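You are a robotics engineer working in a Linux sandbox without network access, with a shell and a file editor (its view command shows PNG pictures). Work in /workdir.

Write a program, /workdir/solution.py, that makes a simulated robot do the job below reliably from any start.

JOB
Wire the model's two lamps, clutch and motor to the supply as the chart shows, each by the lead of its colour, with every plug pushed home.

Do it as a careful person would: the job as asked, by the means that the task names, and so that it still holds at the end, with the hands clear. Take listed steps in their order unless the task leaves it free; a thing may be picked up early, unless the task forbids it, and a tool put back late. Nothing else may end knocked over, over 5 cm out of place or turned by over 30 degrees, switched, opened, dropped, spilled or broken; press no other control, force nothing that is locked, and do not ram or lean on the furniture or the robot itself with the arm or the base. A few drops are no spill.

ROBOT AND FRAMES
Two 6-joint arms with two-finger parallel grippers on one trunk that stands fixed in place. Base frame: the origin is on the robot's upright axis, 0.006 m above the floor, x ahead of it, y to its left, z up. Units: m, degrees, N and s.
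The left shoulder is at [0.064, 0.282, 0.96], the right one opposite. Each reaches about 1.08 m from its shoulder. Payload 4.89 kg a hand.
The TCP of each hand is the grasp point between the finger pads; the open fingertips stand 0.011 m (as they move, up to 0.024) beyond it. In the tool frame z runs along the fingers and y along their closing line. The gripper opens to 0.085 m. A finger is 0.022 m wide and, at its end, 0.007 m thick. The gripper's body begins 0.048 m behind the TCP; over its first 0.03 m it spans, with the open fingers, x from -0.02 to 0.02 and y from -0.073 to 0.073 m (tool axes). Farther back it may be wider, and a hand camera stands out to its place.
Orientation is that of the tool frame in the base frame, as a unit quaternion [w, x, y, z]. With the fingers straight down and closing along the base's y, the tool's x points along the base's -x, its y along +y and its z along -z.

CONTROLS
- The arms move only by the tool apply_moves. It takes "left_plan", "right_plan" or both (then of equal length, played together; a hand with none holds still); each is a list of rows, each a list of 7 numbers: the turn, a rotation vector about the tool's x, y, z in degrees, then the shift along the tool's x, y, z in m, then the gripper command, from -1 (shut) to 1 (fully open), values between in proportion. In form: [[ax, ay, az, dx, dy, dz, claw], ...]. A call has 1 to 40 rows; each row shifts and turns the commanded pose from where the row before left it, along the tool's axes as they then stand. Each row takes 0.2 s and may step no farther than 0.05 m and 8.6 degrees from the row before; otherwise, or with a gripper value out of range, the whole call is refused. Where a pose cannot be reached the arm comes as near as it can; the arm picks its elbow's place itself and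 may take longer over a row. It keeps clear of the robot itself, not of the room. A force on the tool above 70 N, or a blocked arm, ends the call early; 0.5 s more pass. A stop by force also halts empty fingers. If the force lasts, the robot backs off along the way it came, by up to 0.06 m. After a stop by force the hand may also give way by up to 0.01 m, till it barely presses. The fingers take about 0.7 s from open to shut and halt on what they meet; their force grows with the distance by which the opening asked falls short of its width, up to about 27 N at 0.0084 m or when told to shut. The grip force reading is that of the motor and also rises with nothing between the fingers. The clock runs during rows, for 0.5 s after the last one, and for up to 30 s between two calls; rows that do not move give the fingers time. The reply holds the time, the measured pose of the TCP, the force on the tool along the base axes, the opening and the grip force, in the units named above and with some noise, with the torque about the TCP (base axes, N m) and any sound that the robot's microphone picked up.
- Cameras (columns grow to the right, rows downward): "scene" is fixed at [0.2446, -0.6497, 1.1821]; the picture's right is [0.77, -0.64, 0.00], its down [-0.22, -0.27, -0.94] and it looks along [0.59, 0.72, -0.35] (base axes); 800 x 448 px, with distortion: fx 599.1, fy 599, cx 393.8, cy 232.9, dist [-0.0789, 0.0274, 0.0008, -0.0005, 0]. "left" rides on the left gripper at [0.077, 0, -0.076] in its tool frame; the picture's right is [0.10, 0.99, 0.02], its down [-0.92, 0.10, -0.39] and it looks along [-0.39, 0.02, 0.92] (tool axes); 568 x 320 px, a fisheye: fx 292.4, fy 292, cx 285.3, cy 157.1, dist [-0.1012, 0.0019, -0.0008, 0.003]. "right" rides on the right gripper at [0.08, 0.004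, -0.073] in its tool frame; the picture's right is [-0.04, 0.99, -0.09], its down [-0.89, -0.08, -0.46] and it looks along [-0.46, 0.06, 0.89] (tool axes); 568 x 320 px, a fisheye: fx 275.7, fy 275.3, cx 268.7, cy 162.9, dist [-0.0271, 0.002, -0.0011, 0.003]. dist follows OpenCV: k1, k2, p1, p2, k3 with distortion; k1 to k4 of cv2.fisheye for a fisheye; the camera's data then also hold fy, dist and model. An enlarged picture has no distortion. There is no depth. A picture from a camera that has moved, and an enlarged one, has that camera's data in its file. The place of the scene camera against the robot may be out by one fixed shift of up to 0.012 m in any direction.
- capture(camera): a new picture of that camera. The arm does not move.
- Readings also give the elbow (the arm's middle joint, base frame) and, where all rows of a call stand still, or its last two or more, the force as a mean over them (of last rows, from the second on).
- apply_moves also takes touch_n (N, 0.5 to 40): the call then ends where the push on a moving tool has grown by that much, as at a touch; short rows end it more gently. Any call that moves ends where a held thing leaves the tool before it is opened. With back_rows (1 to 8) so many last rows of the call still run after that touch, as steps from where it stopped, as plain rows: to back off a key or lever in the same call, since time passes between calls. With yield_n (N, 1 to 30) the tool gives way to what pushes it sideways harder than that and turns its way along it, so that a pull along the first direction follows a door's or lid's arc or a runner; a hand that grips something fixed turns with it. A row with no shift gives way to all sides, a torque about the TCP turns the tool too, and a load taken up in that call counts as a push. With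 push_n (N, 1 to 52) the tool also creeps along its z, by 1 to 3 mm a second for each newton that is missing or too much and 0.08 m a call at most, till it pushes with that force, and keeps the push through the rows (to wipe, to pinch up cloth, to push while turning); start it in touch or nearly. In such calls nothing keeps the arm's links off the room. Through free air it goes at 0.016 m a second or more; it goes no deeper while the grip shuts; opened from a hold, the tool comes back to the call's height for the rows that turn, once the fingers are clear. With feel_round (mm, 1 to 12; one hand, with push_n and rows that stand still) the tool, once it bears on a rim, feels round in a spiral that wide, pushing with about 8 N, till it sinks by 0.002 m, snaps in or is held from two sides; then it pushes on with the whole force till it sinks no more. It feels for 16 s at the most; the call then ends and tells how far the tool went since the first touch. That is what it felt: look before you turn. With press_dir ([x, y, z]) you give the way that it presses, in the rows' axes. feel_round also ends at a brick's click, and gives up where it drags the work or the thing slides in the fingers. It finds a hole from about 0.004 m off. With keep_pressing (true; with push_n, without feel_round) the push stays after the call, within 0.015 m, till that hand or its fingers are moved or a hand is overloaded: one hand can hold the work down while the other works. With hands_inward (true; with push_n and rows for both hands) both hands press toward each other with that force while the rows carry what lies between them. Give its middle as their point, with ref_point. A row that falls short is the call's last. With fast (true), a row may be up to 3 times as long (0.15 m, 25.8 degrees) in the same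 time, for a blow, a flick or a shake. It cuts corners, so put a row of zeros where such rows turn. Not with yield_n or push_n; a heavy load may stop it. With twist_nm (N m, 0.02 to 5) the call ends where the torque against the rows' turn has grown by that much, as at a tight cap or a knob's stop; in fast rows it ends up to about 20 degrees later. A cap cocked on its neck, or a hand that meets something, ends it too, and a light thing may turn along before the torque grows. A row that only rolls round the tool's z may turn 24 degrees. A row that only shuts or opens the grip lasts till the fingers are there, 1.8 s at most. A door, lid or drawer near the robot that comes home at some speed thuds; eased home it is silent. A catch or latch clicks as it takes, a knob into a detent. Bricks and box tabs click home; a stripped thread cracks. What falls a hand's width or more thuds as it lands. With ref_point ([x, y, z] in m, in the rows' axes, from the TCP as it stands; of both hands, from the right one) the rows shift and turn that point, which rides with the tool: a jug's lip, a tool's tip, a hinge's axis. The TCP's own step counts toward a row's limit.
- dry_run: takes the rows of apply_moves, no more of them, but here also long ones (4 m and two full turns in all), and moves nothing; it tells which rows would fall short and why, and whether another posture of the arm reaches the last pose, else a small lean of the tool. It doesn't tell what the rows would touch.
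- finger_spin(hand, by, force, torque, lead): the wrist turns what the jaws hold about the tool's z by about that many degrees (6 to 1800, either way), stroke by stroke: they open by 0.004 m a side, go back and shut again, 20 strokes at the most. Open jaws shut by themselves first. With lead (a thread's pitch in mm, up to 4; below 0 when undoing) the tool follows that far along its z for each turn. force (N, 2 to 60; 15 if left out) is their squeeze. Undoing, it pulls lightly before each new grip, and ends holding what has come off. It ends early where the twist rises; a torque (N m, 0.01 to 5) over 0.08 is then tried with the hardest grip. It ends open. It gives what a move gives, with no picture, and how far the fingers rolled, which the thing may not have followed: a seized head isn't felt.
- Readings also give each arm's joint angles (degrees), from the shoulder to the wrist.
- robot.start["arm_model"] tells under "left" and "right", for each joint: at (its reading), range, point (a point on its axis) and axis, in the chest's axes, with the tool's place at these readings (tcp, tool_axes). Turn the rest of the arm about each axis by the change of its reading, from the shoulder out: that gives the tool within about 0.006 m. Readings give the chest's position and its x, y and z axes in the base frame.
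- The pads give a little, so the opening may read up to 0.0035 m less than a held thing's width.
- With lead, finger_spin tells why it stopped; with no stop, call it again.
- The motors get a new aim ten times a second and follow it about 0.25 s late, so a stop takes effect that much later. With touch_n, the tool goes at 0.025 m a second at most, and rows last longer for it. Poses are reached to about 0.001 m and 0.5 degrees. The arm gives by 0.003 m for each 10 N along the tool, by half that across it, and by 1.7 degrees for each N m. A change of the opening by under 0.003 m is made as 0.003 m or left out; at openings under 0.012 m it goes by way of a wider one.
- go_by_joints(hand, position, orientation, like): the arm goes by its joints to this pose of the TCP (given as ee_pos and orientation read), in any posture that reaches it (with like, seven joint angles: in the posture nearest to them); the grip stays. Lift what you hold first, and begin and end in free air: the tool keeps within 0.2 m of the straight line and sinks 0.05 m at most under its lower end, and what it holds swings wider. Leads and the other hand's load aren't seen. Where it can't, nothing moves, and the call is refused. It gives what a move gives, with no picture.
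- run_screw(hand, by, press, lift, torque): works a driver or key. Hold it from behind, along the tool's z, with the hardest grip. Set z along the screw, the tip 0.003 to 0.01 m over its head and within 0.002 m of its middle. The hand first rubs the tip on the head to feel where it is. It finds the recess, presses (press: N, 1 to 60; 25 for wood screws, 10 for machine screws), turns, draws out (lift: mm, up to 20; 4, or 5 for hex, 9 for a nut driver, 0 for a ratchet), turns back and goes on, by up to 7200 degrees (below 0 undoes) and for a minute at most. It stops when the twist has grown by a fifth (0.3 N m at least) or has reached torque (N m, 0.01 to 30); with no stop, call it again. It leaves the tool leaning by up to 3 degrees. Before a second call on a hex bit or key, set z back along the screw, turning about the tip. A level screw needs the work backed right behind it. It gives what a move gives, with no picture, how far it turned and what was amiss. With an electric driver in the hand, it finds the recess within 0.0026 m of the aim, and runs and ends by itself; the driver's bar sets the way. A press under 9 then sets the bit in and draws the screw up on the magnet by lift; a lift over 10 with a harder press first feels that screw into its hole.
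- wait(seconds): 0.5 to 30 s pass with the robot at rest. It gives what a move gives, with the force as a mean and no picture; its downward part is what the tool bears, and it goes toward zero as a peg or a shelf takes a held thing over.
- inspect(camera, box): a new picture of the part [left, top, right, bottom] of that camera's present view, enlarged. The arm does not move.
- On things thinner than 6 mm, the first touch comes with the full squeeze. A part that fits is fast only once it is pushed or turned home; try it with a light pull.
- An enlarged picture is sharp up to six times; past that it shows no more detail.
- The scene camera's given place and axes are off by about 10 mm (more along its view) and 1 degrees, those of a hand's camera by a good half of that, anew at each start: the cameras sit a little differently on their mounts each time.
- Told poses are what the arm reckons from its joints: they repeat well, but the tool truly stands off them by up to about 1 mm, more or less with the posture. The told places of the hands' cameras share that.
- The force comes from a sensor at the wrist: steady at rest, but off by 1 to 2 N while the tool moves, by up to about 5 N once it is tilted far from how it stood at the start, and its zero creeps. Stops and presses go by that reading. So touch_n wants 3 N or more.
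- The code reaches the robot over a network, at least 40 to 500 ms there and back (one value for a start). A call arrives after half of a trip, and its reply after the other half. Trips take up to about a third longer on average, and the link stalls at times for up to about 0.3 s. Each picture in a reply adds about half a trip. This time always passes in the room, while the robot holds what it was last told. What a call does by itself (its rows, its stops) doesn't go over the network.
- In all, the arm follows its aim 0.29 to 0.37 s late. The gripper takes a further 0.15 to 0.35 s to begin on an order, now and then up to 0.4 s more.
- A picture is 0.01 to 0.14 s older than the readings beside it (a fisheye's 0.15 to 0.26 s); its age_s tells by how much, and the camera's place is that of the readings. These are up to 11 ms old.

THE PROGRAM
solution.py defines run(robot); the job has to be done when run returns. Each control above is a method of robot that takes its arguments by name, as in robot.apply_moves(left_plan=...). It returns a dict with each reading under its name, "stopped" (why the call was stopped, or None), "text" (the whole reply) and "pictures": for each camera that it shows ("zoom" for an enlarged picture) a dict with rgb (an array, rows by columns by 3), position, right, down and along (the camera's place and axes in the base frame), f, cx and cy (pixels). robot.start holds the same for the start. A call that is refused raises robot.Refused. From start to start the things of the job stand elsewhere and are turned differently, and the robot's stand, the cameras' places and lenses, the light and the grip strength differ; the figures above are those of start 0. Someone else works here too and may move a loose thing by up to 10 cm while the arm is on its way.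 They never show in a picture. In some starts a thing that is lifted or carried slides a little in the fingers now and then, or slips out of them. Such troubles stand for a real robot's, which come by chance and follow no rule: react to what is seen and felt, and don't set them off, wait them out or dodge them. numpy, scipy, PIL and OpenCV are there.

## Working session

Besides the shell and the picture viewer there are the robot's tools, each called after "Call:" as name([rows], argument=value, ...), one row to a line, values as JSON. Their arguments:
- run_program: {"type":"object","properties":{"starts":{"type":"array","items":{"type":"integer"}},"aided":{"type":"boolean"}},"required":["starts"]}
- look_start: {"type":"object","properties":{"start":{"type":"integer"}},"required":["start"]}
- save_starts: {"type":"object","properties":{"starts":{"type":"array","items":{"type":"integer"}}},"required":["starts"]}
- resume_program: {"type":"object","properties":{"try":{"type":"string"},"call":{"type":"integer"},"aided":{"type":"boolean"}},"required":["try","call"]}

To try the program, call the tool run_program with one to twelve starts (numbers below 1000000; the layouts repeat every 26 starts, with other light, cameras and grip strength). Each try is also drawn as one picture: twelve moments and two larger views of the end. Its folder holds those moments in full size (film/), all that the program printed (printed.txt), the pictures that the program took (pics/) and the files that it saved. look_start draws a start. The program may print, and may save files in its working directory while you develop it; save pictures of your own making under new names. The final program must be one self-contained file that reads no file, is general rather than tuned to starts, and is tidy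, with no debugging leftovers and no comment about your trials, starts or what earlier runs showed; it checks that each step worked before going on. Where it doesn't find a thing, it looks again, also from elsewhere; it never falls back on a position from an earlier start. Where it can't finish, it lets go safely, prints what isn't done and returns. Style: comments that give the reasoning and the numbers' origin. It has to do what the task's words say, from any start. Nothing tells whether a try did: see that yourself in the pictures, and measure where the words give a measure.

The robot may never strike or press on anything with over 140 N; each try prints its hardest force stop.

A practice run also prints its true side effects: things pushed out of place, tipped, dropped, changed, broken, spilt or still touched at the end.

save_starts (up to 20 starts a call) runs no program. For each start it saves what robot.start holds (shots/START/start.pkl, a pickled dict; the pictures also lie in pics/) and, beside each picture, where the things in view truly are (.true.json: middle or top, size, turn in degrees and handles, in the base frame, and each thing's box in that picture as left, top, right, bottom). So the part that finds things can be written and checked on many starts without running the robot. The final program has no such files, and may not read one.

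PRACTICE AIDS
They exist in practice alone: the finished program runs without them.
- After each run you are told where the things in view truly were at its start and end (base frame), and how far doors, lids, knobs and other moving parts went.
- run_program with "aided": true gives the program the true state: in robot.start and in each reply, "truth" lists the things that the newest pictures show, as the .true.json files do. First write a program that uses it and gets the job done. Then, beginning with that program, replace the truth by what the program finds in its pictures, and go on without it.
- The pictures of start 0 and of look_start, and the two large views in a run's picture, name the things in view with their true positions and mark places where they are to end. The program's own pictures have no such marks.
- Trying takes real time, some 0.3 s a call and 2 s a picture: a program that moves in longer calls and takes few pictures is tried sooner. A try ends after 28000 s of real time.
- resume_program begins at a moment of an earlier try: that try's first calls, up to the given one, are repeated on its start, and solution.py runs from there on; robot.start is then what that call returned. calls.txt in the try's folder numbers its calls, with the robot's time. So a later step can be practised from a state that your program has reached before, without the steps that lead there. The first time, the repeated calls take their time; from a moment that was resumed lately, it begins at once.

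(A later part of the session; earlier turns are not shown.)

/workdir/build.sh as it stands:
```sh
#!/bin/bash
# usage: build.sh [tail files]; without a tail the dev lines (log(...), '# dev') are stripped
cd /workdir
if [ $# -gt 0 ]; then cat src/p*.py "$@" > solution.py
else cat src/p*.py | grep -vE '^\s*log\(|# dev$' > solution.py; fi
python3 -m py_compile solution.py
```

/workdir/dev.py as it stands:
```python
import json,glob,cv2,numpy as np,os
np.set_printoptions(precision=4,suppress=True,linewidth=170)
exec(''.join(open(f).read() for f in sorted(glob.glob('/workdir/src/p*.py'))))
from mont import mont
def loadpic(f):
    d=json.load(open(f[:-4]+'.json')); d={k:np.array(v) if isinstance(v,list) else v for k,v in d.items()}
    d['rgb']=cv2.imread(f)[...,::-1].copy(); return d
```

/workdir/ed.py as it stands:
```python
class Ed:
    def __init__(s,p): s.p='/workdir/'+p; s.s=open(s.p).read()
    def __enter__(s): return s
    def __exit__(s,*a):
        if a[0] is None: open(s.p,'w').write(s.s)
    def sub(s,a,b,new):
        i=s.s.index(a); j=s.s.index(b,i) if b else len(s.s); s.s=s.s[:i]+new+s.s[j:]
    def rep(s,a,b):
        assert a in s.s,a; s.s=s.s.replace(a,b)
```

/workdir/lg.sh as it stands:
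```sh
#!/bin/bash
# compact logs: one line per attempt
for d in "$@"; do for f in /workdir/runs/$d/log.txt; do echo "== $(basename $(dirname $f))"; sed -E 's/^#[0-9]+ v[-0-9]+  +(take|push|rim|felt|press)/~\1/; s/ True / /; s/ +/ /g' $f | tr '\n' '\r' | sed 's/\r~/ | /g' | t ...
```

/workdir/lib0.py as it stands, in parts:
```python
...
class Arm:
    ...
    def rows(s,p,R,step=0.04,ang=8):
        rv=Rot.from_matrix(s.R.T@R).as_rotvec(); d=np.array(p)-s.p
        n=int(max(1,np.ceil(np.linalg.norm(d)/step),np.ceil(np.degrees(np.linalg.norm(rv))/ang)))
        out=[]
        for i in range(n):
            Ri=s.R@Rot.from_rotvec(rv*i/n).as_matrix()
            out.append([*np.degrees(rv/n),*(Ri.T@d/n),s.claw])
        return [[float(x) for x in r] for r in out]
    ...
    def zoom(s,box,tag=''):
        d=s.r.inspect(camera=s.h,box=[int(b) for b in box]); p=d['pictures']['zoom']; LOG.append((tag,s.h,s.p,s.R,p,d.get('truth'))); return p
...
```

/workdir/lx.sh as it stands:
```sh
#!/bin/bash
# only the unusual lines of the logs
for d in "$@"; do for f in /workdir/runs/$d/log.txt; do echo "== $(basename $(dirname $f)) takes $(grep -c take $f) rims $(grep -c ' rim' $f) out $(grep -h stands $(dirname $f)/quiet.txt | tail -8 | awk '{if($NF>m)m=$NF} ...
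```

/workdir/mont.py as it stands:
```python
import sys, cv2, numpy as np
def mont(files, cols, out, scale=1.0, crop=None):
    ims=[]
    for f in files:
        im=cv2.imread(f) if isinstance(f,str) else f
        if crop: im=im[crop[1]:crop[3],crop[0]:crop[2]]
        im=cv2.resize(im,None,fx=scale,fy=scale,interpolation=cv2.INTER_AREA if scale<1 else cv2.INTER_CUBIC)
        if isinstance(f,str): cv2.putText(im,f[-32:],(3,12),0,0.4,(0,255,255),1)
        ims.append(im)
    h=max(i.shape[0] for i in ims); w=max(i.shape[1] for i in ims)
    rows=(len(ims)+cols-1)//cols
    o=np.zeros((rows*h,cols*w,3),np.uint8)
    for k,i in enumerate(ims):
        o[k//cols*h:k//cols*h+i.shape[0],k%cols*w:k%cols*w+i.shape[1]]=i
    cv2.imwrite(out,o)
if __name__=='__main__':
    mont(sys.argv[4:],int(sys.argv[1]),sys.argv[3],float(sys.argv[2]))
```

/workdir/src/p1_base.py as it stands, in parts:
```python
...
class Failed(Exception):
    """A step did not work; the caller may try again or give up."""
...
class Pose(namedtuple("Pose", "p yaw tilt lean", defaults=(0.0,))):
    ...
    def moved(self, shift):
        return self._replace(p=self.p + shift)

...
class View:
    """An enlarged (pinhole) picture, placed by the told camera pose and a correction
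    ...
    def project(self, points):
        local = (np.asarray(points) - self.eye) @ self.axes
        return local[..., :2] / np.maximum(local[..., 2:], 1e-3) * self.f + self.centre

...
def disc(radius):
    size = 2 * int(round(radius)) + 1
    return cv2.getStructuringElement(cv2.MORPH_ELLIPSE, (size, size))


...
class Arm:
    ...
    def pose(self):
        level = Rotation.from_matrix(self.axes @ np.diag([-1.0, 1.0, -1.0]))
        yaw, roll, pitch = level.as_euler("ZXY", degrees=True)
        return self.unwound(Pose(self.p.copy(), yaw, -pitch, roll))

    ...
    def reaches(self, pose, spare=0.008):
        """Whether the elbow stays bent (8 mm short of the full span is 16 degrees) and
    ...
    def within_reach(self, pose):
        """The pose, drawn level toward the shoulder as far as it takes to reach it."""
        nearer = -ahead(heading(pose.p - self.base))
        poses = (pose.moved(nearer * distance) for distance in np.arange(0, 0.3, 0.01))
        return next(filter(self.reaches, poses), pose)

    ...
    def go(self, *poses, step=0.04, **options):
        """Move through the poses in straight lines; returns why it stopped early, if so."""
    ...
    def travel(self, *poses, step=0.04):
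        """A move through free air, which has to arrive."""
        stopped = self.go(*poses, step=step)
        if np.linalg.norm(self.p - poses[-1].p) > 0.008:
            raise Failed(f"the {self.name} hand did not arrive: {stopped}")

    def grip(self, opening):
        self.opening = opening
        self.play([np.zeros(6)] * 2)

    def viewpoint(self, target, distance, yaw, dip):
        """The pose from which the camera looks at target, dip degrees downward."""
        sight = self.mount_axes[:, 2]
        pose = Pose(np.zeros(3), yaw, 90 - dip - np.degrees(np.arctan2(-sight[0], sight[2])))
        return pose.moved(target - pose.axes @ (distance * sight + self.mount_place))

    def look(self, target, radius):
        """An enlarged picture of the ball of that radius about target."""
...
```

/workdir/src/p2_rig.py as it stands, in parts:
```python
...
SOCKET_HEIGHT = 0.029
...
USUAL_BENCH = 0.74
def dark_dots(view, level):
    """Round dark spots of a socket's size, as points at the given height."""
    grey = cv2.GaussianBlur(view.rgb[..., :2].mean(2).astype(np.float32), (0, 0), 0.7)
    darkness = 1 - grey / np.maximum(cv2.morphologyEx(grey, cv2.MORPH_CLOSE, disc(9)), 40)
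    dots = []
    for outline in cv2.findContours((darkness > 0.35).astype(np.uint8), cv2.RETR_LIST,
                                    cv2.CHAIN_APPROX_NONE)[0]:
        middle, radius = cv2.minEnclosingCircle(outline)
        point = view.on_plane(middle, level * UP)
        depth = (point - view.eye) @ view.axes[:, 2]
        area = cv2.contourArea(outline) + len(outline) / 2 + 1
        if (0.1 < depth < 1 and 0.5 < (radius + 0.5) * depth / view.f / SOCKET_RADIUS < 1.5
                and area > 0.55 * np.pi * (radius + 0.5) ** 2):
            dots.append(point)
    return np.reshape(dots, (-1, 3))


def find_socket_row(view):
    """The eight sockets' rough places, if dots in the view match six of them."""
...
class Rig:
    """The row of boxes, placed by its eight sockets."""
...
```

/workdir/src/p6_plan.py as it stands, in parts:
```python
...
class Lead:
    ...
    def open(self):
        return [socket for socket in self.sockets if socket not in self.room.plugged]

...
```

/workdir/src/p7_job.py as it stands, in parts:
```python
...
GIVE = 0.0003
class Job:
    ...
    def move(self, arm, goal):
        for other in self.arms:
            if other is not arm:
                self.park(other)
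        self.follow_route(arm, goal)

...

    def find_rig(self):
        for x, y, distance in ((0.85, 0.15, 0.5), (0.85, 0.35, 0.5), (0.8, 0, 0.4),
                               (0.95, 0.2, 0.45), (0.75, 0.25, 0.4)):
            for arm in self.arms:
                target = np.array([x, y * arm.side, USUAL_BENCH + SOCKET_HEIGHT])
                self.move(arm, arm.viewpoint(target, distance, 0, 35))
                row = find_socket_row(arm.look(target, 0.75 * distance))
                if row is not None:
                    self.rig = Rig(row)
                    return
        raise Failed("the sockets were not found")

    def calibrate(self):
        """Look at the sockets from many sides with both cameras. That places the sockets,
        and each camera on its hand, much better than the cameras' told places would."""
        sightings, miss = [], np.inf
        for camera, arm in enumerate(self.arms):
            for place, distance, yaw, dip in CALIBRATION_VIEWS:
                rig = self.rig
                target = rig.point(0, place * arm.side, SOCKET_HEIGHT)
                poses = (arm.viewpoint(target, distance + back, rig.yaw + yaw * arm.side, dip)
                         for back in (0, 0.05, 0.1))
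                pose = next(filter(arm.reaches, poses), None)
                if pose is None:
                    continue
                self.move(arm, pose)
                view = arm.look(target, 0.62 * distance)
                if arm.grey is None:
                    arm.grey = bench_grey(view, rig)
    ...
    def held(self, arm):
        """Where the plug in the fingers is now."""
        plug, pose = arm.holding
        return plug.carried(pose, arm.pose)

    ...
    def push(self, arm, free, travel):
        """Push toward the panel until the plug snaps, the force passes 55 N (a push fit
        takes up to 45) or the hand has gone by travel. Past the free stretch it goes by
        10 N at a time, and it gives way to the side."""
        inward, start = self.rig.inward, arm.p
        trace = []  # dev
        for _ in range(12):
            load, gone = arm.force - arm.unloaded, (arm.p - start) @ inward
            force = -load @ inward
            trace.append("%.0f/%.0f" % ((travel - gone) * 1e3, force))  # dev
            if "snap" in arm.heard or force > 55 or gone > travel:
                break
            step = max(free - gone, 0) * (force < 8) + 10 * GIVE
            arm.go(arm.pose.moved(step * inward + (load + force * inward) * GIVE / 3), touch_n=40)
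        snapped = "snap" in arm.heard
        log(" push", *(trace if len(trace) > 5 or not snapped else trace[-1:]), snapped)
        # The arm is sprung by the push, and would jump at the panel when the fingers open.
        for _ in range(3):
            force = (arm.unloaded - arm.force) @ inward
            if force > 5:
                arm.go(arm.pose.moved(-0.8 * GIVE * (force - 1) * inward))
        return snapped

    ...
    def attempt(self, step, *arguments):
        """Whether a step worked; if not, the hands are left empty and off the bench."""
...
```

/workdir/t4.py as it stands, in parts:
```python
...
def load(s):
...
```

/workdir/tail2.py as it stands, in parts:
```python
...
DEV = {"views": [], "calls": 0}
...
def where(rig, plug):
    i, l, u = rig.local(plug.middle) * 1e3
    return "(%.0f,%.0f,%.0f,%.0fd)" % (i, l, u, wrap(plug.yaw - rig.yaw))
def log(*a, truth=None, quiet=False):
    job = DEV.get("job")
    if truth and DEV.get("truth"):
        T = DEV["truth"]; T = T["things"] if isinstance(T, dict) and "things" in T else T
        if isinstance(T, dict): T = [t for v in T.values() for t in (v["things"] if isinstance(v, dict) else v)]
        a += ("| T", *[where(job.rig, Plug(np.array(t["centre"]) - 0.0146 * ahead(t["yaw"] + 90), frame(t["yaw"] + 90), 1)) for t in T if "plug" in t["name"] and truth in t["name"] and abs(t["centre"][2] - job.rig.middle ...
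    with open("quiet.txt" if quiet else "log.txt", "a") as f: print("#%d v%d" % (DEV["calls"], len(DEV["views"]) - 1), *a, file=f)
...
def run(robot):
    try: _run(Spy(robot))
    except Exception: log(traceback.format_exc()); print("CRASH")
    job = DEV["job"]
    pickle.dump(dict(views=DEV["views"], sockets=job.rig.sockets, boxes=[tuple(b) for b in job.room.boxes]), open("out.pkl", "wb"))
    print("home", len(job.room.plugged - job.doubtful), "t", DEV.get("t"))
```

Call:
run_program(starts=[104,107,112,125,126,127,128,129])

```text
start 104: the program ran to its end; ended at 606 s after 256 calls; force stops 0; side effects: none; picture: runs/018_start104/film.png
truly, at the start (base frame, m): red lead middle [0.814, 0.564, 0.737]; red plug middle [0.921, 0.555, 0.742], turned -128.0 degrees; red plug middle [0.931, 0.489, 0.742], turned -119.0 degrees; yellow lead middle [0.802, 0.36, 0.737]; yellow plug middle [0.916, 0.435, 0.742], turned -62.0 degrees; yellow plug middle [0.904, 0.393, 0.742], turned -49.0 degrees; blue lead middle [0.949, -0.245, 0.737]; blue plug middle [1.073, -0.219, 0.742], turned -109.0 degrees; blue plug middle [1.065, -0.305, 0.742], turned -99.0 degrees; green lead middle [0.813, -0.263, 0.737]; green plug middle [0.893, -0.35, 0.742], turned -159.0 degrees; green plug middle [0.861, -0.38, 0.742], turned -160.0 degrees
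truly, at the end (base frame, m): red lead middle [0.774, 0.177, 0.759]; red plug middle [0.858, 0.284, 0.763], turned -91.0 degrees; red plug middle [0.854, 0.085, 0.763], turned -91.0 degrees; yellow lead middle [0.758, 0.121, 0.749]; yellow plug middle [0.853, 0.04, 0.763], turned -91.0 degrees; yellow plug middle [0.856, 0.2, 0.763], turned -91.0 degrees; blue lead middle [0.752, 0.03, 0.76]; blue plug middle [0.849, -0.075, 0.763], turned -92.0 degrees; blue plug middle [0.855, 0.131, 0.763], turned -91.0 degrees; green lead middle [0.75, -0.08, 0.749]; green plug middle [0.847, -0.159, 0.763], turned -92.0 degrees; green plug middle [0.851, -0.006, 0.763], turned -91.0 degrees
All eight plugs are home.
home 8 t 605.9

start 107: the program ran to its end; ended at 615 s after 236 calls; force stops 0; side effects: none; picture: runs/018_start107/film.png
truly, at the start (base frame, m): red lead middle [0.624, 0.511, 0.741]; red plug middle [0.754, 0.53, 0.746], turned -87.0 degrees; red plug middle [0.734, 0.476, 0.746], turned -91.0 degrees; yellow lead middle [0.61, 0.385, 0.741]; yellow plug middle [0.743, 0.39, 0.746], turned -92.0 degrees; yellow plug middle [0.716, 0.365, 0.746], turned -86.0 degrees; blue lead middle [0.941, -0.258, 0.741]; blue plug middle [1.024, -0.146, 0.746], turned -44.0 degrees; blue plug middle [1.056, -0.235, 0.746], turned -59.0 degrees; green lead middle [0.72, -0.257, 0.741]; green plug middle [0.846, -0.269, 0.746], turned -95.0 degrees; green plug middle [0.821, -0.325, 0.746], turned -119.0 degrees
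truly, at the end (base frame, m): red lead middle [0.703, 0.191, 0.762]; red plug middle [0.807, 0.101, 0.767], turned -83.0 degrees; red plug middle [0.784, 0.299, 0.767], turned -83.0 degrees; yellow lead middle [0.707, 0.123, 0.754]; yellow plug middle [0.812, 0.057, 0.767], turned -83.0 degrees; yellow plug middle [0.793, 0.216, 0.767], turned -83.0 degrees; blue lead middle [0.718, 0.032, 0.763]; blue plug middle [0.825, -0.058, 0.767], turned -84.0 degrees; blue plug middle [0.802, 0.145, 0.767], turned -83.0 degrees; green lead middle [0.776, -0.049, 0.753]; green plug middle [0.818, 0.013, 0.767], turned -83.0 degrees; green plug middle [0.835, -0.141, 0.767], turned -84.0 degrees
All eight plugs are home.
home 8 t 614.9

start 112: the program crashed; ended at 55 s after 29 calls; force stops 0; side effects: none; picture: runs/018_start112/film.png
truly, at the start (base frame, m): red lead middle [0.836, 0.176, 0.735]; red plug middle [0.951, 0.158, 0.74], turned -117.0 degrees; red plug middle [0.95, 0.12, 0.74], turned -108.0 degrees; yellow lead middle [0.694, 0.015, 0.734]; yellow plug middle [0.822, 0.033, 0.74], turned -86.0 degrees; yellow plug middle [0.79, -0.068, 0.74], turned -123.0 degrees; blue lead middle [0.711, -0.572, 0.735]; blue plug middle [0.828, -0.647, 0.74], turned -134.0 degrees; blue plug middle [0.732, -0.689, 0.74], turned -139.0 degrees; green lead middle [0.693, -0.72, 0.735]; green plug middle [0.83, -0.701, 0.74], turned -92.0 degrees; green plug middle [0.782, -0.808, 0.74], turned -111.0 degrees
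truly, at the end (base frame, m): red lead middle [0.836, 0.176, 0.735]; red plug middle [0.951, 0.158, 0.74], turned -117.0 degrees; red plug middle [0.95, 0.12, 0.74], turned -108.0 degrees; yellow lead middle [0.694, 0.015, 0.734]; yellow plug middle [0.822, 0.033, 0.74], turned -86.0 degrees; yellow plug middle [0.79, -0.068, 0.74], turned -123.0 degrees; blue lead middle [0.711, -0.572, 0.735]; blue plug middle [0.828, -0.647, 0.74], turned -134.0 degrees; blue plug middle [0.732, -0.689, 0.74], turned -139.0 degrees; green lead middle [0.693, -0.72, 0.735]; green plug middle [0.83, -0.701, 0.74], turned -92.0 degrees; green plug middle [0.782, -0.808, 0.74], turned -111.0 degrees
Giving up: the sockets could not be measured.
Not done: roof lamp has no plug; clutch has no plug; supply A has no plug; supply B has no plug; supply C has no plug; supply D has no plug; motor has no plug; footlight has no plug.
Traceback (most recent call last):
  File "solution.py", line 1548, in run
    pickle.dump(dict(views=DEV["views"], sockets=job.rig.sockets, boxes=[tuple(b) for b in job.room.boxes]), open("out.pkl", "wb"))
                                                                                           ^^^^^^^^^^^^^^
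AttributeError: 'NoneType' object has no attribute 'boxes'

start 125: the program ran to its end; ended at 653 s after 252 calls; force stops 0; side effects: none; picture: runs/018_start125/film.png
truly, at the start (base frame, m): red lead middle [0.659, 0.389, 0.741]; red plug middle [0.704, 0.505, 0.744], turned -46.0 degrees; red plug middle [0.798, 0.42, 0.744], turned -71.0 degrees; yellow lead middle [0.689, 0.332, 0.739]; yellow plug middle [0.785, 0.381, 0.744], turned -85.0 degrees; yellow plug middle [0.82, 0.357, 0.744], turned -75.0 degrees; blue lead middle [0.771, -0.255, 0.74]; blue plug middle [0.87, -0.224, 0.744], turned -100.0 degrees; blue plug middle [0.905, -0.254, 0.744], turned -96.0 degrees; green lead middle [0.785, -0.334, 0.739]; green plug middle [0.887, -0.31, 0.744], turned -119.0 degrees; green plug middle [0.916, -0.367, 0.744], turned -95.0 degrees
truly, at the end (base frame, m): red lead middle [0.735, 0.156, 0.759]; red plug middle [0.798, 0.269, 0.765], turned -85.0 degrees; red plug middle [0.814, 0.07, 0.765], turned -85.0 degrees; yellow lead middle [0.72, 0.096, 0.748]; yellow plug middle [0.819, 0.026, 0.765], turned -85.0 degrees; yellow plug middle [0.806, 0.185, 0.765], turned -85.0 degrees; blue lead middle [0.755, 0.019, 0.754]; blue plug middle [0.811, 0.113, 0.765], turned -85.0 degrees; blue plug middle [0.829, -0.09, 0.765], turned -86.0 degrees; green lead middle [0.731, -0.102, 0.754]; green plug middle [0.836, -0.173, 0.765], turned -86.0 degrees; green plug middle [0.823, -0.018, 0.765], turned -85.0 degrees
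The yellow lead: something lies under the fingers.
All eight plugs are home.
home 8 t 652.7

start 126: the program ran to its end; ended at 700 s after 252 calls; force stops 0; side effects: none; picture: runs/018_start126/film.png
truly, at the start (base frame, m): red lead middle [0.884, 0.286, 0.738]; red plug middle [0.998, 0.367, 0.743], turned -64.0 degrees; red plug middle [1.003, 0.255, 0.743], turned -79.0 degrees; yellow lead middle [0.664, 0.219, 0.74]; yellow plug middle [0.788, 0.234, 0.743], turned -74.0 degrees; yellow plug middle [0.771, 0.247, 0.743], turned -75.0 degrees; blue lead middle [0.798, -0.395, 0.738]; blue plug middle [0.904, -0.333, 0.743], turned -71.0 degrees; blue plug middle [0.92, -0.378, 0.743], turned -71.0 degrees; green lead middle [0.738, -0.41, 0.74]; green plug middle [0.87, -0.431, 0.743], turned -108.0 degrees; green plug middle [0.834, -0.463, 0.743], turned -99.0 degrees; wiring chart middle [1.047, -0.023, 0.922], turned -105.0 degrees
truly, at the end (base frame, m): red lead middle [0.724, 0.089, 0.761]; red plug middle [0.811, 0.19, 0.764], turned -94.0 degrees; red plug middle [0.795, -0.01, 0.764], turned -95.0 degrees; yellow lead middle [0.705, 0.034, 0.747]; yellow plug middle [0.791, -0.053, 0.764], turned -95.0 degrees; yellow plug middle [0.805, 0.106, 0.764], turned -95.0 degrees; blue lead middle [0.712, -0.052, 0.761]; blue plug middle [0.797, 0.034, 0.764], turned -95.0 degrees; blue plug middle [0.781, -0.169, 0.764], turned -95.0 degrees; green lead middle [0.736, -0.189, 0.757]; green plug middle [0.787, -0.097, 0.764], turned -95.0 degrees; green plug middle [0.774, -0.253, 0.764], turned -95.0 degrees
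All eight plugs are home.
home 8 t 699.4

start 127: the program ran to its end; ended at 617 s after 220 calls; force stops 0; side effects: none; picture: runs/018_start127/film.png
truly, at the start (base frame, m): red lead middle [0.597, 0.517, 0.745]; red plug middle [0.713, 0.557, 0.75], turned -82.0 degrees; red plug middle [0.716, 0.531, 0.75], turned -62.0 degrees; yellow lead middle [0.651, 0.346, 0.745]; yellow plug middle [0.689, 0.457, 0.75], turned -36.0 degrees; yellow plug middle [0.761, 0.427, 0.75], turned -46.0 degrees; blue lead middle [0.786, -0.266, 0.745]; blue plug middle [0.791, -0.146, 0.75], turned 3.0 degrees; blue plug middle [0.856, -0.162, 0.75], turned -26.0 degrees; green lead middle [0.976, -0.26, 0.745]; green plug middle [0.955, -0.166, 0.75], turned -17.0 degrees; green plug middle [1.05, -0.126, 0.75], turned -15.0 degrees
truly, at the end (base frame, m): red lead middle [0.686, 0.244, 0.767]; red plug middle [0.797, 0.161, 0.771], turned -81.0 degrees; red plug middle [0.764, 0.358, 0.771], turned -80.0 degrees; yellow lead middle [0.697, 0.177, 0.756]; yellow plug middle [0.805, 0.117, 0.771], turned -80.0 degrees; yellow plug middle [0.777, 0.275, 0.771], turned -80.0 degrees; blue lead middle [0.724, 0.088, 0.759]; blue plug middle [0.825, 0.003, 0.771], turned -80.0 degrees; blue plug middle [0.79, 0.204, 0.771], turned -80.0 degrees; green lead middle [0.733, -0.02, 0.761]; green plug middle [0.839, -0.08, 0.771], turned -80.0 degrees; green plug middle [0.813, 0.074, 0.771], turned -80.0 degrees
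All eight plugs are home.
home 8 t 616.9

start 128: the program ran to its end; ended at 617 s after 253 calls; force stops 0; side effects: none; picture: runs/018_start128/film.png
truly, at the start (base frame, m): red lead middle [0.616, 0.527, 0.75]; red plug middle [0.695, 0.579, 0.755], turned -109.0 degrees; red plug middle [0.761, 0.533, 0.755], turned -78.0 degrees; yellow lead middle [0.692, 0.361, 0.75]; yellow plug middle [0.779, 0.429, 0.755], turned -69.0 degrees; yellow plug middle [0.822, 0.406, 0.755], turned -70.0 degrees; blue lead middle [0.97, -0.232, 0.75]; blue plug middle [0.982, -0.12, 0.755], turned -27.0 degrees; blue plug middle [1.063, -0.123, 0.755], turned -36.0 degrees; green lead middle [0.759, -0.381, 0.75]; green plug middle [0.86, -0.303, 0.755], turned -59.0 degrees; green plug middle [0.881, -0.397, 0.755], turned -112.0 degrees; wiring chart middle [1.04, 0.2, 0.921], turned -74.0 degrees
truly, at the end (base frame, m): red lead middle [0.727, 0.204, 0.764]; red plug middle [0.759, 0.325, 0.777], turned -76.0 degrees; red plug middle [0.805, 0.132, 0.778], turned -76.0 degrees; yellow lead middle [0.753, 0.136, 0.764]; yellow plug middle [0.779, 0.244, 0.777], turned -76.0 degrees; yellow plug middle [0.816, 0.087, 0.778], turned -77.0 degrees; blue lead middle [0.725, 0.053, 0.773]; blue plug middle [0.843, -0.024, 0.777], turned -77.0 degrees; blue plug middle [0.794, 0.178, 0.777], turned -77.0 degrees; green lead middle [0.748, -0.055, 0.762]; green plug middle [0.863, -0.106, 0.777], turned -77.0 degrees; green plug middle [0.828, 0.041, 0.778], turned -76.0 degrees
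All eight plugs are home.
home 8 t 616.6

start 129: the program ran to its end; ended at 622 s after 232 calls; force stops 0; side effects: none; picture: runs/018_start129/film.png
truly, at the start (base frame, m): red lead middle [0.759, 0.416, 0.735]; red plug middle [0.894, 0.428, 0.739], turned -91.0 degrees; red plug middle [0.861, 0.394, 0.739], turned -74.0 degrees; yellow lead middle [0.734, 0.28, 0.735]; yellow plug middle [0.855, 0.331, 0.739], turned -85.0 degrees; yellow plug middle [0.842, 0.289, 0.739], turned -56.0 degrees; blue lead middle [0.667, -0.374, 0.73]; blue plug middle [0.763, -0.308, 0.739], turned -79.0 degrees; blue plug middle [0.803, -0.383, 0.739], turned -80.0 degrees; green lead middle [0.973, -0.399, 0.735]; green plug middle [1.092, -0.439, 0.739], turned -129.0 degrees; green plug middle [1.069, -0.465, 0.739], turned -105.0 degrees
truly, at the end (base frame, m): red lead middle [0.738, 0.098, 0.756]; red plug middle [0.845, 0.01, 0.76], turned -83.0 degrees; red plug middle [0.82, 0.208, 0.76], turned -83.0 degrees; yellow lead middle [0.73, 0.039, 0.757]; yellow plug middle [0.849, -0.034, 0.76], turned -83.0 degrees; yellow plug middle [0.831, 0.125, 0.76], turned 97.0 degrees; blue lead middle [0.767, -0.057, 0.75]; blue plug middle [0.864, -0.149, 0.76], turned -83.0 degrees; blue plug middle [0.84, 0.053, 0.76], turned -83.0 degrees; green lead middle [0.795, -0.138, 0.745]; green plug middle [0.855, -0.077, 0.76], turned -83.0 degrees; green plug middle [0.875, -0.232, 0.76], turned -83.0 degrees
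All eight plugs are home.
home 8 t 622.0
```

```bash
cd /workdir && ./lx.sh '018_*' 2>/dev/null; ls runs/018_start112/pics | grep zoom | tr '\n' ' '; python3 - <<'EOF'
from dev import *
fs=sorted(glob.glob('runs/018_start112/pics/*zoom.png'))
ims=[]
for i,f in enumerate(fs):
    im=cv2.imread(f)
    if i<2:
        v=View(loadpic(f)); row=find_socket_row(v); print(row)
        if row is not None:
            for u in v.project(row): cv2.circle(im,tuple(u.round().astype(int)),7,(255,0,255),1)
    ims.append(np.ascontiguousarray(im[::-1,::-1]))
mont(ims[:4],2,'/tmp/a.png',0.9)
EOF
```

```text
== 018_start104 takes 9 rims 2 out 1.0
#205 v37  push 7/5 1/13 -2/14 False
#212 v38  press 6 6.2
== 018_start107 takes 9 rims 1 out 1.2
== 018_start125 takes 10 rims 4 out 0.8
#47 v3  ! something lies under the fingers
#81 v10   held 1.00 [-0.2  0.4 -0.6] dp-3.5
#101 v16  take r -305.0 c1.3/4.9 t20 l12 w5 -> [ -75. -560.]
== 018_start126 takes 10 rims 5 out 1.3
#49 v6  take l 249.0 c2.7/6.0 t0 l0 w5 -> [-75. 440.]
#53 v6  width 2.5
== 018_start127 takes 8 rims 5 out 1.3
== 018_start128 takes 10 rims 1 out 0.7
#193 v35  take r -274.0 c0.8/4.4 t20 l0 w5 -> [ -75. -480.]
#197 v35  width 2.6
#212 v38   held 0.83 [ 0.5 -1.1 -1.8] dp6.3
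== 018_start129 takes 9 rims 5 out 1.6
003_zoom.json 003_zoom.png 006_zoom.json 006_zoom.png 008_zoom.json 008_zoom.png 011_zoom.json 011_zoom.png 013_zoom.json 013_zoom.png 016_zoom.json 016_zoom.png 018_zoom.json 018_zoom.png 022_zoom.json 022_zoom.png 025_zoom.json 025_zoom.png 028_zoom.json 028_zoom.png 030_zoom.json 030_zoom.png 033_zoom.json 033_zoom.png 035_zoom.json 035_zoom.png [[ 0.6829  0.2365  0.769 ]
 [ 0.6615  0.1726  0.769 ]
 [ 0.6436  0.1189  0.769 ]
 [ 0.6322  0.0846  0.769 ]
 [ 0.6207  0.0503  0.769 ]
 [ 0.6093  0.016   0.769 ]
 [ 0.5913 -0.0377  0.769 ]
 [ 0.57   -0.1016  0.769 ]]
[[ 0.5568  0.271   0.769 ]
 [ 0.5349  0.2063  0.769 ]
 [ 0.5166  0.1519  0.769 ]
 [ 0.5048  0.1172  0.769 ]
 [ 0.4931  0.0825  0.769 ]
 [ 0.4813  0.0478  0.769 ]
 [ 0.463  -0.0066  0.769 ]
 [ 0.4411 -0.0713  0.769 ]]
```

View /tmp/a.png

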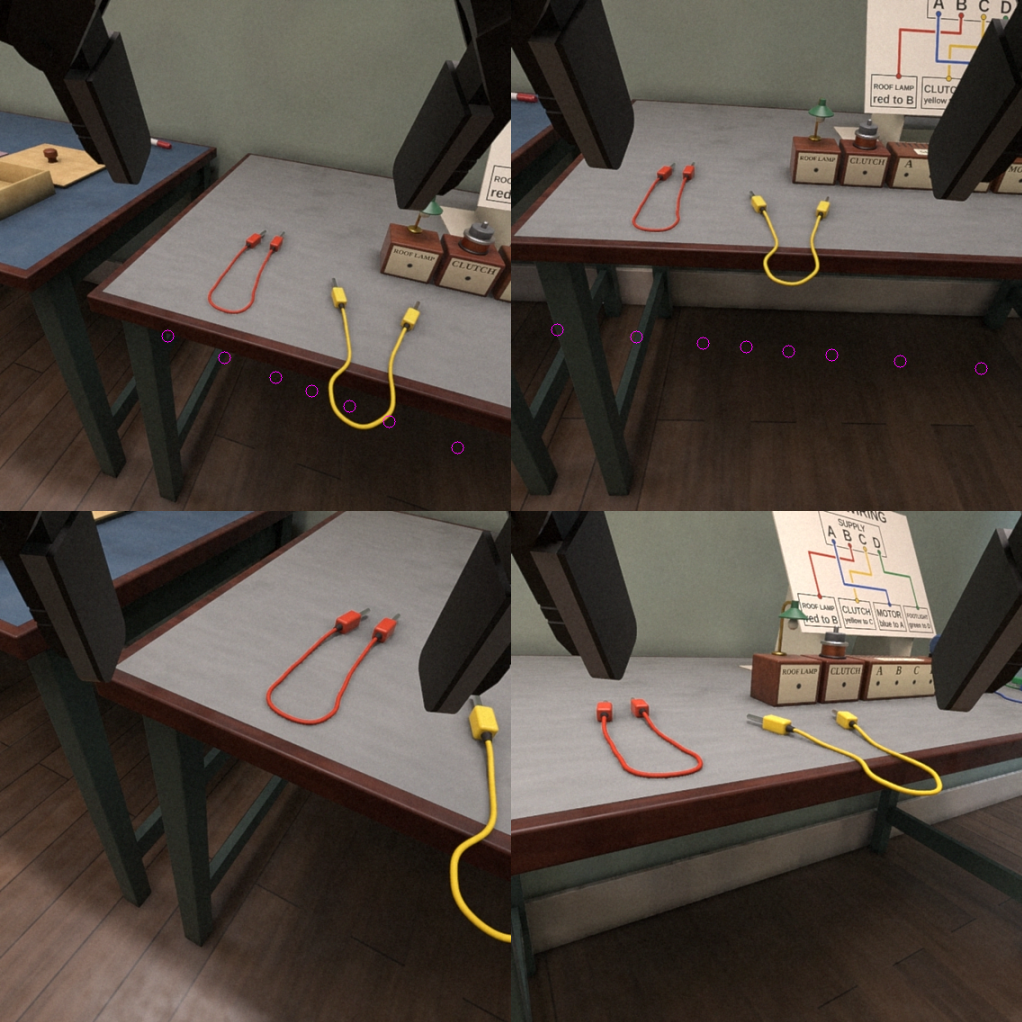

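```bash
cd /workdir && python3 - <<'EOF'
from ed import Ed
with Ed('src/p2_rig.py') as e:
    e.rep('''    darkness = 1 - grey / np.maximum(cv2.morphologyEx(grey, cv2.MORPH_CLOSE, disc(9)), 40)
''','''    ground = cv2.morphologyEx(grey, cv2.MORPH_CLOSE, disc(9))
    # The floor under the divisor keeps the grain of dark places from counting.
    darkness = (ground - grey) / np.maximum(ground, 60)
''')
with Ed('src/p7_job.py') as e:
    e.sub('''    def find_rig(self):''','''    def calibrate''','''    def look_for_row(self, arm, target, distance, yaw):
        self.move(arm, arm.within_reach(arm.viewpoint(target, distance, yaw, 35)))
        row = find_socket_row(arm.look(target, 0.75 * distance))
        return None if row is None else Rig(row)

    def find_rig(self):
        """Look along the bench until the row of sockets shows, and shows again from
        straight before it."""
        for x, y, distance in ((0.85, 0.15, 0.5), (0.85, 0.35, 0.5), (0.8, 0, 0.4),
                               (0.95, 0.2, 0.45), (0.75, 0.25, 0.4)):
            for arm in self.arms:
                target = np.array([x, y * arm.side, USUAL_BENCH + SOCKET_HEIGHT])
                guess = self.look_for_row(arm, target, distance, 0)
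                rig = guess and self.look_for_row(arm, guess.middle, 0.42, guess.yaw)
                if rig and np.linalg.norm(rig.middle - guess.middle) < 0.04:
                    self.rig = rig
                    return
        raise Failed("the sockets were not found")

''')
    e.rep('''        rig = self.rig
        for arm in self.arms:
            if arm.holding and''','''        rig = self.rig
        for arm in self.arms if rig else ():
            if arm.holding and''')
with Ed('tail2.py') as e:
    e.rep('''    job = DEV["job"]
    pickle''','''    job = DEV["job"]
    if not job.room: return
    pickle''')
EOF
cat > t20.py <<'EOF'
from dev import *
import pickle
from multiprocessing import Pool
def one(d):
    fs=sorted(glob.glob(d+'/pics/*zoom.png'),key=lambda f:int(os.path.basename(f).split('_')[0]))
    S=pickle.load(open(d+'/out.pkl','rb'))['sockets'] if os.path.exists(d+'/out.pkl') and os.path.getsize(d+'/out.pkl') else None
    out=[]
    for f in fs[:2]+fs[7:8]:
        v=View(loadpic(f)); dots=dark_dots(v,USUAL_BENCH+SOCKET_HEIGHT); row=find_socket_row(v)
        if row is None: out.append('-/%d'%len(dots)); continue
        n=(np.linalg.norm(row[:,None]-dots,axis=2).min(1)<0.006).sum()
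        out.append('%d/%d%s'%(n,len(dots),'' if S is not None and np.abs(v.project(row)-v.project(S)).max()<14 else ' BAD'))
    return d.split('start')[-1]+': '+' '.join(out)
with Pool(4) as p: print(' | '.join(p.map(one,sorted(glob.glob('runs/01[2-8]_*')))))
EOF
python3 t20.py
```

```text
1: 7/30 8/24 8/25 | 22: 7/31 8/30 8/28 | 3: 8/50 8/22 7/25 | 1:  | 1: -/0 -/0 | 1: 7/34 8/25 8/30 | 2: 7/23 8/32 8/32 | 5: 8/39 8/34 8/27 | 7: 8/34 8/30 7/38 | 108: 6/21 8/29 8/21 | 110: 7/31 8/26 8/35 | 113: 7/35 8/25 8/25 | 114: 8/27 8/32 8/24 | 115: 8/24 8/35 8/27 | 116: 8/31 8/27 8/33 | 117: 8/26 8/19 8/30 | 118: -/11 8/40 -/12 | 119: 8/35 8/29 8/23 | 120: -/16 8/32 -/14 | 121: 6/25 8/23 8/21 | 122: 6/23 8/32 8/30 | 123: 8/25 8/20 8/26 | 124: 7/24 8/40 8/18 | 104: 8/25 8/22 8/22 | 107: 8/35 8/20 8/23 | 112: -/16 -/11 7/14 BAD | 125: 7/25 8/27 8/26 | 126: 7/27 8/22 8/30 | 127: 8/37 8/31 8/29 | 128: 8/27 8/33 8/37 | 129: 8/28 8/28 8/20
```

```bash
cd /workdir && python3 - <<'EOF'
from ed import Ed
with Ed('src/p7_job.py') as e:
    e.rep('''        self.move(arm, arm.within_reach(arm.viewpoint(target, distance, yaw, 35)))
        row = find''','''        pose = arm.within_reach(arm.viewpoint(target, distance, yaw, 35))
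        if not (arm.reaches(pose) and self.attempt(self.move, arm, pose)):
            return None
        row = find''')
    e.sub('''        """Push toward the panel until''','''        # The arm is sprung''','''        """Push toward the panel until one step after the plug's snap, or until the force
        passes 55 N (a push fit takes up to 45) or the hand has gone by travel. Past the
        free stretch it goes by 10 N at a time, and it gives way to the side."""
        inward, start, snapped = self.rig.inward, arm.p, False
        trace = []  # dev
        for _ in range(12):
            load, gone = arm.force - arm.unloaded, (arm.p - start) @ inward
            force = -load @ inward
            done, snapped = snapped, snapped or "snap" in arm.heard
            trace.append("%.1f/%.0f%s" % ((travel - gone) * 1e3, force, "s" * (snapped and not done)))  # dev
            if done or force > 55 or gone > travel:
                break
            step = max(free - gone, 0) * (force < 8 and not snapped) + 10 * GIVE
            arm.go(arm.pose.moved(step * inward + (load + force * inward) * GIVE / 3), touch_n=40)
        log(" push", *(trace if len(trace) > 6 or not snapped else trace[-2:]), snapped)
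''')
EOF
cat > tail3.py <<'EOF'
import random
_play = Arm.play
DROP = {"n": 0}
def play(self, rows, **o):
    if "rng" not in DROP: DROP["rng"] = random.Random(int(self.lens["f"] * 1000))
    rng = DROP["rng"]
    if self.holding and self.width > 0.002 and o.get("touch_n") == 7 and DROP["n"] < 3 and rng.random() < (0.25 if len(rows) > 7 else 0.08):
        DROP["n"] += 1
        k = rng.randint(2, len(rows)) if len(rows) > 2 else 1
        stopped = _play(self, rows[:k], **o)
        if stopped: return stopped
        log(" DROP", where(DEV["job"].rig, DEV["job"].held(self)))
        self.grip(0.022); self.grip(0)
        return "left the tool" if self.width < 0.003 else _play(self, rows[k:] + [np.zeros(6)], **o)
    return _play(self, rows, **o)
Arm.play = play
EOF
sed -i 's|push \[-0-9/\]+ True|push [-0-9/.s]+ [-0-9/.s]+ True|' lx.sh
./build.sh tail2.py tail3.py
```

```text
(no output)
```

Call:
run_program(starts=[112,113,117,129], aided=true)

```text
start 112: the program ran to its end; ended at 730 s after 292 calls; force stops 0; side effects: none; picture: runs/019_start112/film.png
truly, at the start (base frame, m): red lead middle [0.836, 0.176, 0.735]; red plug middle [0.951, 0.158, 0.74], turned -117.0 degrees; red plug middle [0.95, 0.12, 0.74], turned -108.0 degrees; yellow lead middle [0.694, 0.015, 0.734]; yellow plug middle [0.822, 0.033, 0.74], turned -86.0 degrees; yellow plug middle [0.79, -0.068, 0.74], turned -123.0 degrees; blue lead middle [0.711, -0.572, 0.735]; blue plug middle [0.828, -0.647, 0.74], turned -134.0 degrees; blue plug middle [0.732, -0.689, 0.74], turned -139.0 degrees; green lead middle [0.693, -0.72, 0.735]; green plug middle [0.83, -0.701, 0.74], turned -92.0 degrees; green plug middle [0.782, -0.808, 0.74], turned -111.0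 degrees
truly, at the end (base frame, m): red lead middle [0.773, -0.17, 0.758]; red plug middle [0.876, -0.084, 0.761], turned -103.0 degrees; red plug middle [0.829, -0.278, 0.761], turned -103.0 degrees; yellow lead middle [0.745, -0.223, 0.745]; yellow plug middle [0.819, -0.321, 0.761], turned -103.0 degrees; yellow plug middle [0.856, -0.165, 0.761], turned -103.0 degrees; blue lead middle [0.718, -0.32, 0.745]; blue plug middle [0.791, -0.434, 0.761], turned -104.0 degrees; blue plug middle [0.839, -0.236, 0.761], turned -103.0 degrees; green lead middle [0.708, -0.405, 0.755]; green plug middle [0.808, -0.364, 0.761], turned -104.0 degrees; green plug middle [0.772, -0.515, 0.761], turned -104.0 degrees
The blue lead: the plug did not come along: left the tool.
All eight plugs are home.
home 8 t 730.3

start 113: the program ran to its end; ended at 680 s after 288 calls; force stops 0; side effects: none; picture: runs/019_start113/film.png
truly, at the start (base frame, m): red lead middle [0.805, 0.478, 0.751]; red plug middle [0.899, 0.553, 0.756], turned -82.0 degrees; red plug middle [0.946, 0.466, 0.756], turned -84.0 degrees; yellow lead middle [0.791, 0.391, 0.751]; yellow plug middle [0.909, 0.439, 0.756], turned -83.0 degrees; yellow plug middle [0.913, 0.329, 0.756], turned -112.0 degrees; blue lead middle [0.752, -0.27, 0.751]; blue plug middle [0.871, -0.238, 0.756], turned -69.0 degrees; blue plug middle [0.873, -0.297, 0.756], turned -96.0 degrees; green lead middle [0.912, -0.489, 0.751]; green plug middle [0.971, -0.38, 0.756], turned -60.0 degrees; green plug middle [1.045, -0.454, 0.756], turned -45.0 degrees
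truly, at the end (base frame, m): red lead middle [0.744, 0.162, 0.771]; red plug middle [0.787, 0.274, 0.778], turned -80.0 degrees; red plug middle [0.82, 0.077, 0.778], turned -80.0 degrees; yellow lead middle [0.732, 0.076, 0.78]; yellow plug middle [0.801, 0.191, 0.778], turned -80.0 degrees; yellow plug middle [0.827, 0.032, 0.778], turned -80.0 degrees; blue lead middle [0.737, 0.004, 0.772]; blue plug middle [0.846, -0.081, 0.778], turned -81.0 degrees; blue plug middle [0.812, 0.123, 0.778], turned -80.0 degrees; green lead middle [0.748, -0.1, 0.768]; green plug middle [0.86, -0.164, 0.778], turned -81.0 degrees; green plug middle [0.835, -0.014, 0.778], turned -80.0 degrees
The green lead: the plug did not come along: left the tool.
The red lead: the plug did not come along: left the tool.
The red lead: the plug did not come along: left the tool.
All eight plugs are home.
home 8 t 680.0

start 117: the program ran to its end; ended at 615 s after 269 calls; force stops 0; side effects: none; picture: runs/019_start117/film.png
truly, at the start (base frame, m): red lead middle [0.775, 0.327, 0.747]; red plug middle [0.838, 0.405, 0.751], turned -51.0 degrees; red plug middle [0.916, 0.369, 0.751], turned -53.0 degrees; yellow lead middle [0.586, 0.234, 0.746]; yellow plug middle [0.683, 0.289, 0.751], turned -100.0 degrees; yellow plug middle [0.722, 0.185, 0.751], turned -78.0 degrees; blue lead middle [0.876, -0.387, 0.75]; blue plug middle [0.971, -0.306, 0.751], turned -60.0 degrees; blue plug middle [0.979, -0.336, 0.751], turned -49.0 degrees; green lead middle [0.736, -0.321, 0.746]; green plug middle [0.838, -0.252, 0.751], turned -75.0 degrees; green plug middle [0.865, -0.313, 0.751], turned -73.0 degrees
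truly, at the end (base frame, m): red lead middle [0.74, 0.08, 0.77]; red plug middle [0.786, 0.198, 0.773], turned -75.0 degrees; red plug middle [0.837, 0.005, 0.773], turned -75.0 degrees; yellow lead middle [0.75, 0.004, 0.765]; yellow plug middle [0.807, 0.117, 0.773], turned -75.0 degrees; yellow plug middle [0.848, -0.038, 0.773], turned -75.0 degrees; blue lead middle [0.764, -0.072, 0.771]; blue plug middle [0.877, -0.15, 0.773], turned -75.0 degrees; blue plug middle [0.825, 0.048, 0.773], turned -75.0 degrees; green lead middle [0.785, -0.179, 0.759]; green plug middle [0.899, -0.231, 0.773], turned -75.0 degrees; green plug middle [0.859, -0.081, 0.773], turned -75.0 degrees
The yellow lead: the plug did not come along: left the tool.
The blue lead: the plug did not come along: left the tool.
The blue lead: the plug did not come along: left the tool.
All eight plugs are home.
home 8 t 615.2

start 129: the program ran to its end; ended at 806 s after 308 calls; force stops 0; side effects: none; picture: runs/019_start129/film.png
truly, at the start (base frame, m): red lead middle [0.759, 0.416, 0.735]; red plug middle [0.894, 0.428, 0.739], turned -91.0 degrees; red plug middle [0.861, 0.394, 0.739], turned -74.0 degrees; yellow lead middle [0.734, 0.28, 0.735]; yellow plug middle [0.855, 0.331, 0.739], turned -85.0 degrees; yellow plug middle [0.842, 0.289, 0.739], turned -56.0 degrees; blue lead middle [0.667, -0.374, 0.73]; blue plug middle [0.763, -0.308, 0.739], turned -79.0 degrees; blue plug middle [0.803, -0.383, 0.739], turned -80.0 degrees; green lead middle [0.973, -0.399, 0.735]; green plug middle [1.092, -0.439, 0.739], turned -129.0 degrees; green plug middle [1.069, -0.465, 0.739], turned -105.0 degrees
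truly, at the end (base frame, m): red lead middle [0.739, 0.098, 0.756]; red plug middle [0.845, 0.01, 0.76], turned -83.0 degrees; red plug middle [0.821, 0.208, 0.76], turned -83.0 degrees; yellow lead middle [0.735, 0.038, 0.757]; yellow plug middle [0.85, -0.033, 0.76], turned -83.0 degrees; yellow plug middle [0.831, 0.125, 0.76], turned 88.0 degrees; blue lead middle [0.768, -0.057, 0.749]; blue plug middle [0.865, -0.149, 0.76], turned -83.0 degrees; blue plug middle [0.84, 0.053, 0.76], turned -83.0 degrees; green lead middle [0.795, -0.14, 0.745]; green plug middle [0.856, -0.077, 0.76], turned -83.0 degrees; green plug middle [0.875, -0.232, 0.76], turned -83.0 degrees
The blue lead: the plug did not come along: left the tool.
The yellow lead: the plug did not come along: left the tool.
The red lead: something is in the way before the socket.
The red lead: the plug sits badly in the fingers.
All eight plugs are home.
home 8 t 805.4
```

```bash
cd /workdir && ./lx.sh '019_*'; grep -h " push" runs/019_start11[37]/log.txt | cut -d' ' -f5- | tr '\n' ';'; ./lg.sh 019_start129 | tail -12 | cut -c1-150
```

```text
== 019_start112 takes 10 rims 2 out 
#76 v8  DROP (-51,-23,28,-0d)
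#80 v9   held 0.98 [-0.3 -0.7 -5.5] dp-2.9
#83 v10  DROP (-47,-23,28,-0d)
#87 v10  push 16.0/-0 -0.5/0 False
#92 v11  gone 4
#124 v17  DROP (73,-360,58,-30d)
#126 v17  ! the plug did not come along: left the tool
#133 v19  near 1.00 [ 0.5 -3.1  3.7] p12
#161 v24   held 1.00 [-9.3 -0.4 -0.8] dp-0.8
#167 v25  push 8.0/4 0.1/12 -0.7/19 False
#174 v26  press 2 8.3
== 019_start113 takes 12 rims 0 out 0.8
#95 v11  DROP (-85,-460,60,0d)
#97 v11  ! the plug did not come along: left the tool
#152 v21  DROP (-84,332,60,0d)
#154 v21  ! the plug did not come along: left the tool
#168 v24  DROP (-84,489,60,0d)
#170 v24  ! the plug did not come along: left the tool
== 019_start117 takes 11 rims 3 out 0.1
#118 v15  DROP (-79,200,58,39d)
#120 v15  ! the plug did not come along: left the tool
#155 v21  DROP (-85,-287,60,0d)
#157 v21  ! the plug did not come along: left the tool
#169 v23  DROP (-85,-175,60,0d)
#171 v23  ! the plug did not come along: left the tool
== 019_start129 takes 13 rims 6 out 
#72 v7  DROP (-104,-334,56,-41d)
#74 v7  ! the plug did not come along: left the tool
#151 v22  DROP (-89,217,57,29d)
#153 v22  ! the plug did not come along: left the tool
#213 v33  DROP (-51,22,28,-0d)
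#215 v33  ! something is in the way before the socket
#222 v35  near 0.95 [2.4 1.3 1.8] p-14
#228 v36   held 1.00 [-3.9  0.1  1. ] dp2.0
#228 v36  ! the plug sits badly in the fingers
1.2/13s 1.0/20 True;1.3/16s 1.2/24 True;1.3/16s 1.2/25 True;1.5/16s 1.0/25 True;1.9/16s 1.7/25 True;2.6/13s 1.5/18 True;2.7/12s 2.7/23 True;3.7/18s 2.6/22 True;1.9/16s 1.8/28 True;1.9/18s 1.3/30 True;3.0/19s 2.9/28 True;1.9/13s 1.8/20 True;2.0/15 -0.1/20s True;1.7/20s 1.7/29 True;2.6/13s 2.6/22 True;2.3/13s 2.2/22 True;#158 v23 yellow (-87,221,8,67d) | take l 220.0 c1.2/1.9 t20 l0 w15 -> 1 | rim 1.2 | felt [18.6 -0.1 -0. ] | push 1.5/18s 1.4/25 True
#181 v27 red (51,400,8,-15d) (84,433,8,-18d) | take l 400.0 c0.0/0.8 t20 l0 w15 -> 0 | rim 2.8 | felt [16.6 -0.3 -0.1] | push 1.6/19s 1.4/29 True
#204 v31 red (-40,402,8,35d) | take l 401.0 c0.0/0.7 t20 l0 w15 -> 3
#213 v33 DROP (-51,22,28,-0d)
#215 v33 ! something is in the way before the socket
#220 v34 red (-67,26,8,-51d)
#222 v35 near 0.95 [2.4 1.3 1.8] p-14 | take l 24.0 c1.3/2.2 t20 l0 w15 -> 3
#228 v36 held 1.00 [-3.9 0.1 1. ] dp2.0
#228 v36 ! the plug sits badly in the fingers
#235 v37 red (-66,314,8,56d) | take l 314.0 c0.0/0.7 t20 l0 w15 -> 3 | rim 1.6 | felt [18.7 -0.1 -0.2] | push 3.4/14s 1.9/18 True
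#258 v41 green (180,-443,8,-46d) (151,-471,8,-21d) | take r -470.0 c0.0/1.0 t20 l0 w15 -> 7 | push 1.1/10s 1.0/19 True
#279 v45 green (-96,-316,8,-83d) | take r -315.0 c0.0/0.8 t20 l0 w15 -> 5 | rim 1.6 | felt [19.5 1.3 -0. ] | push 2.5/11s 1.2/18 True
```

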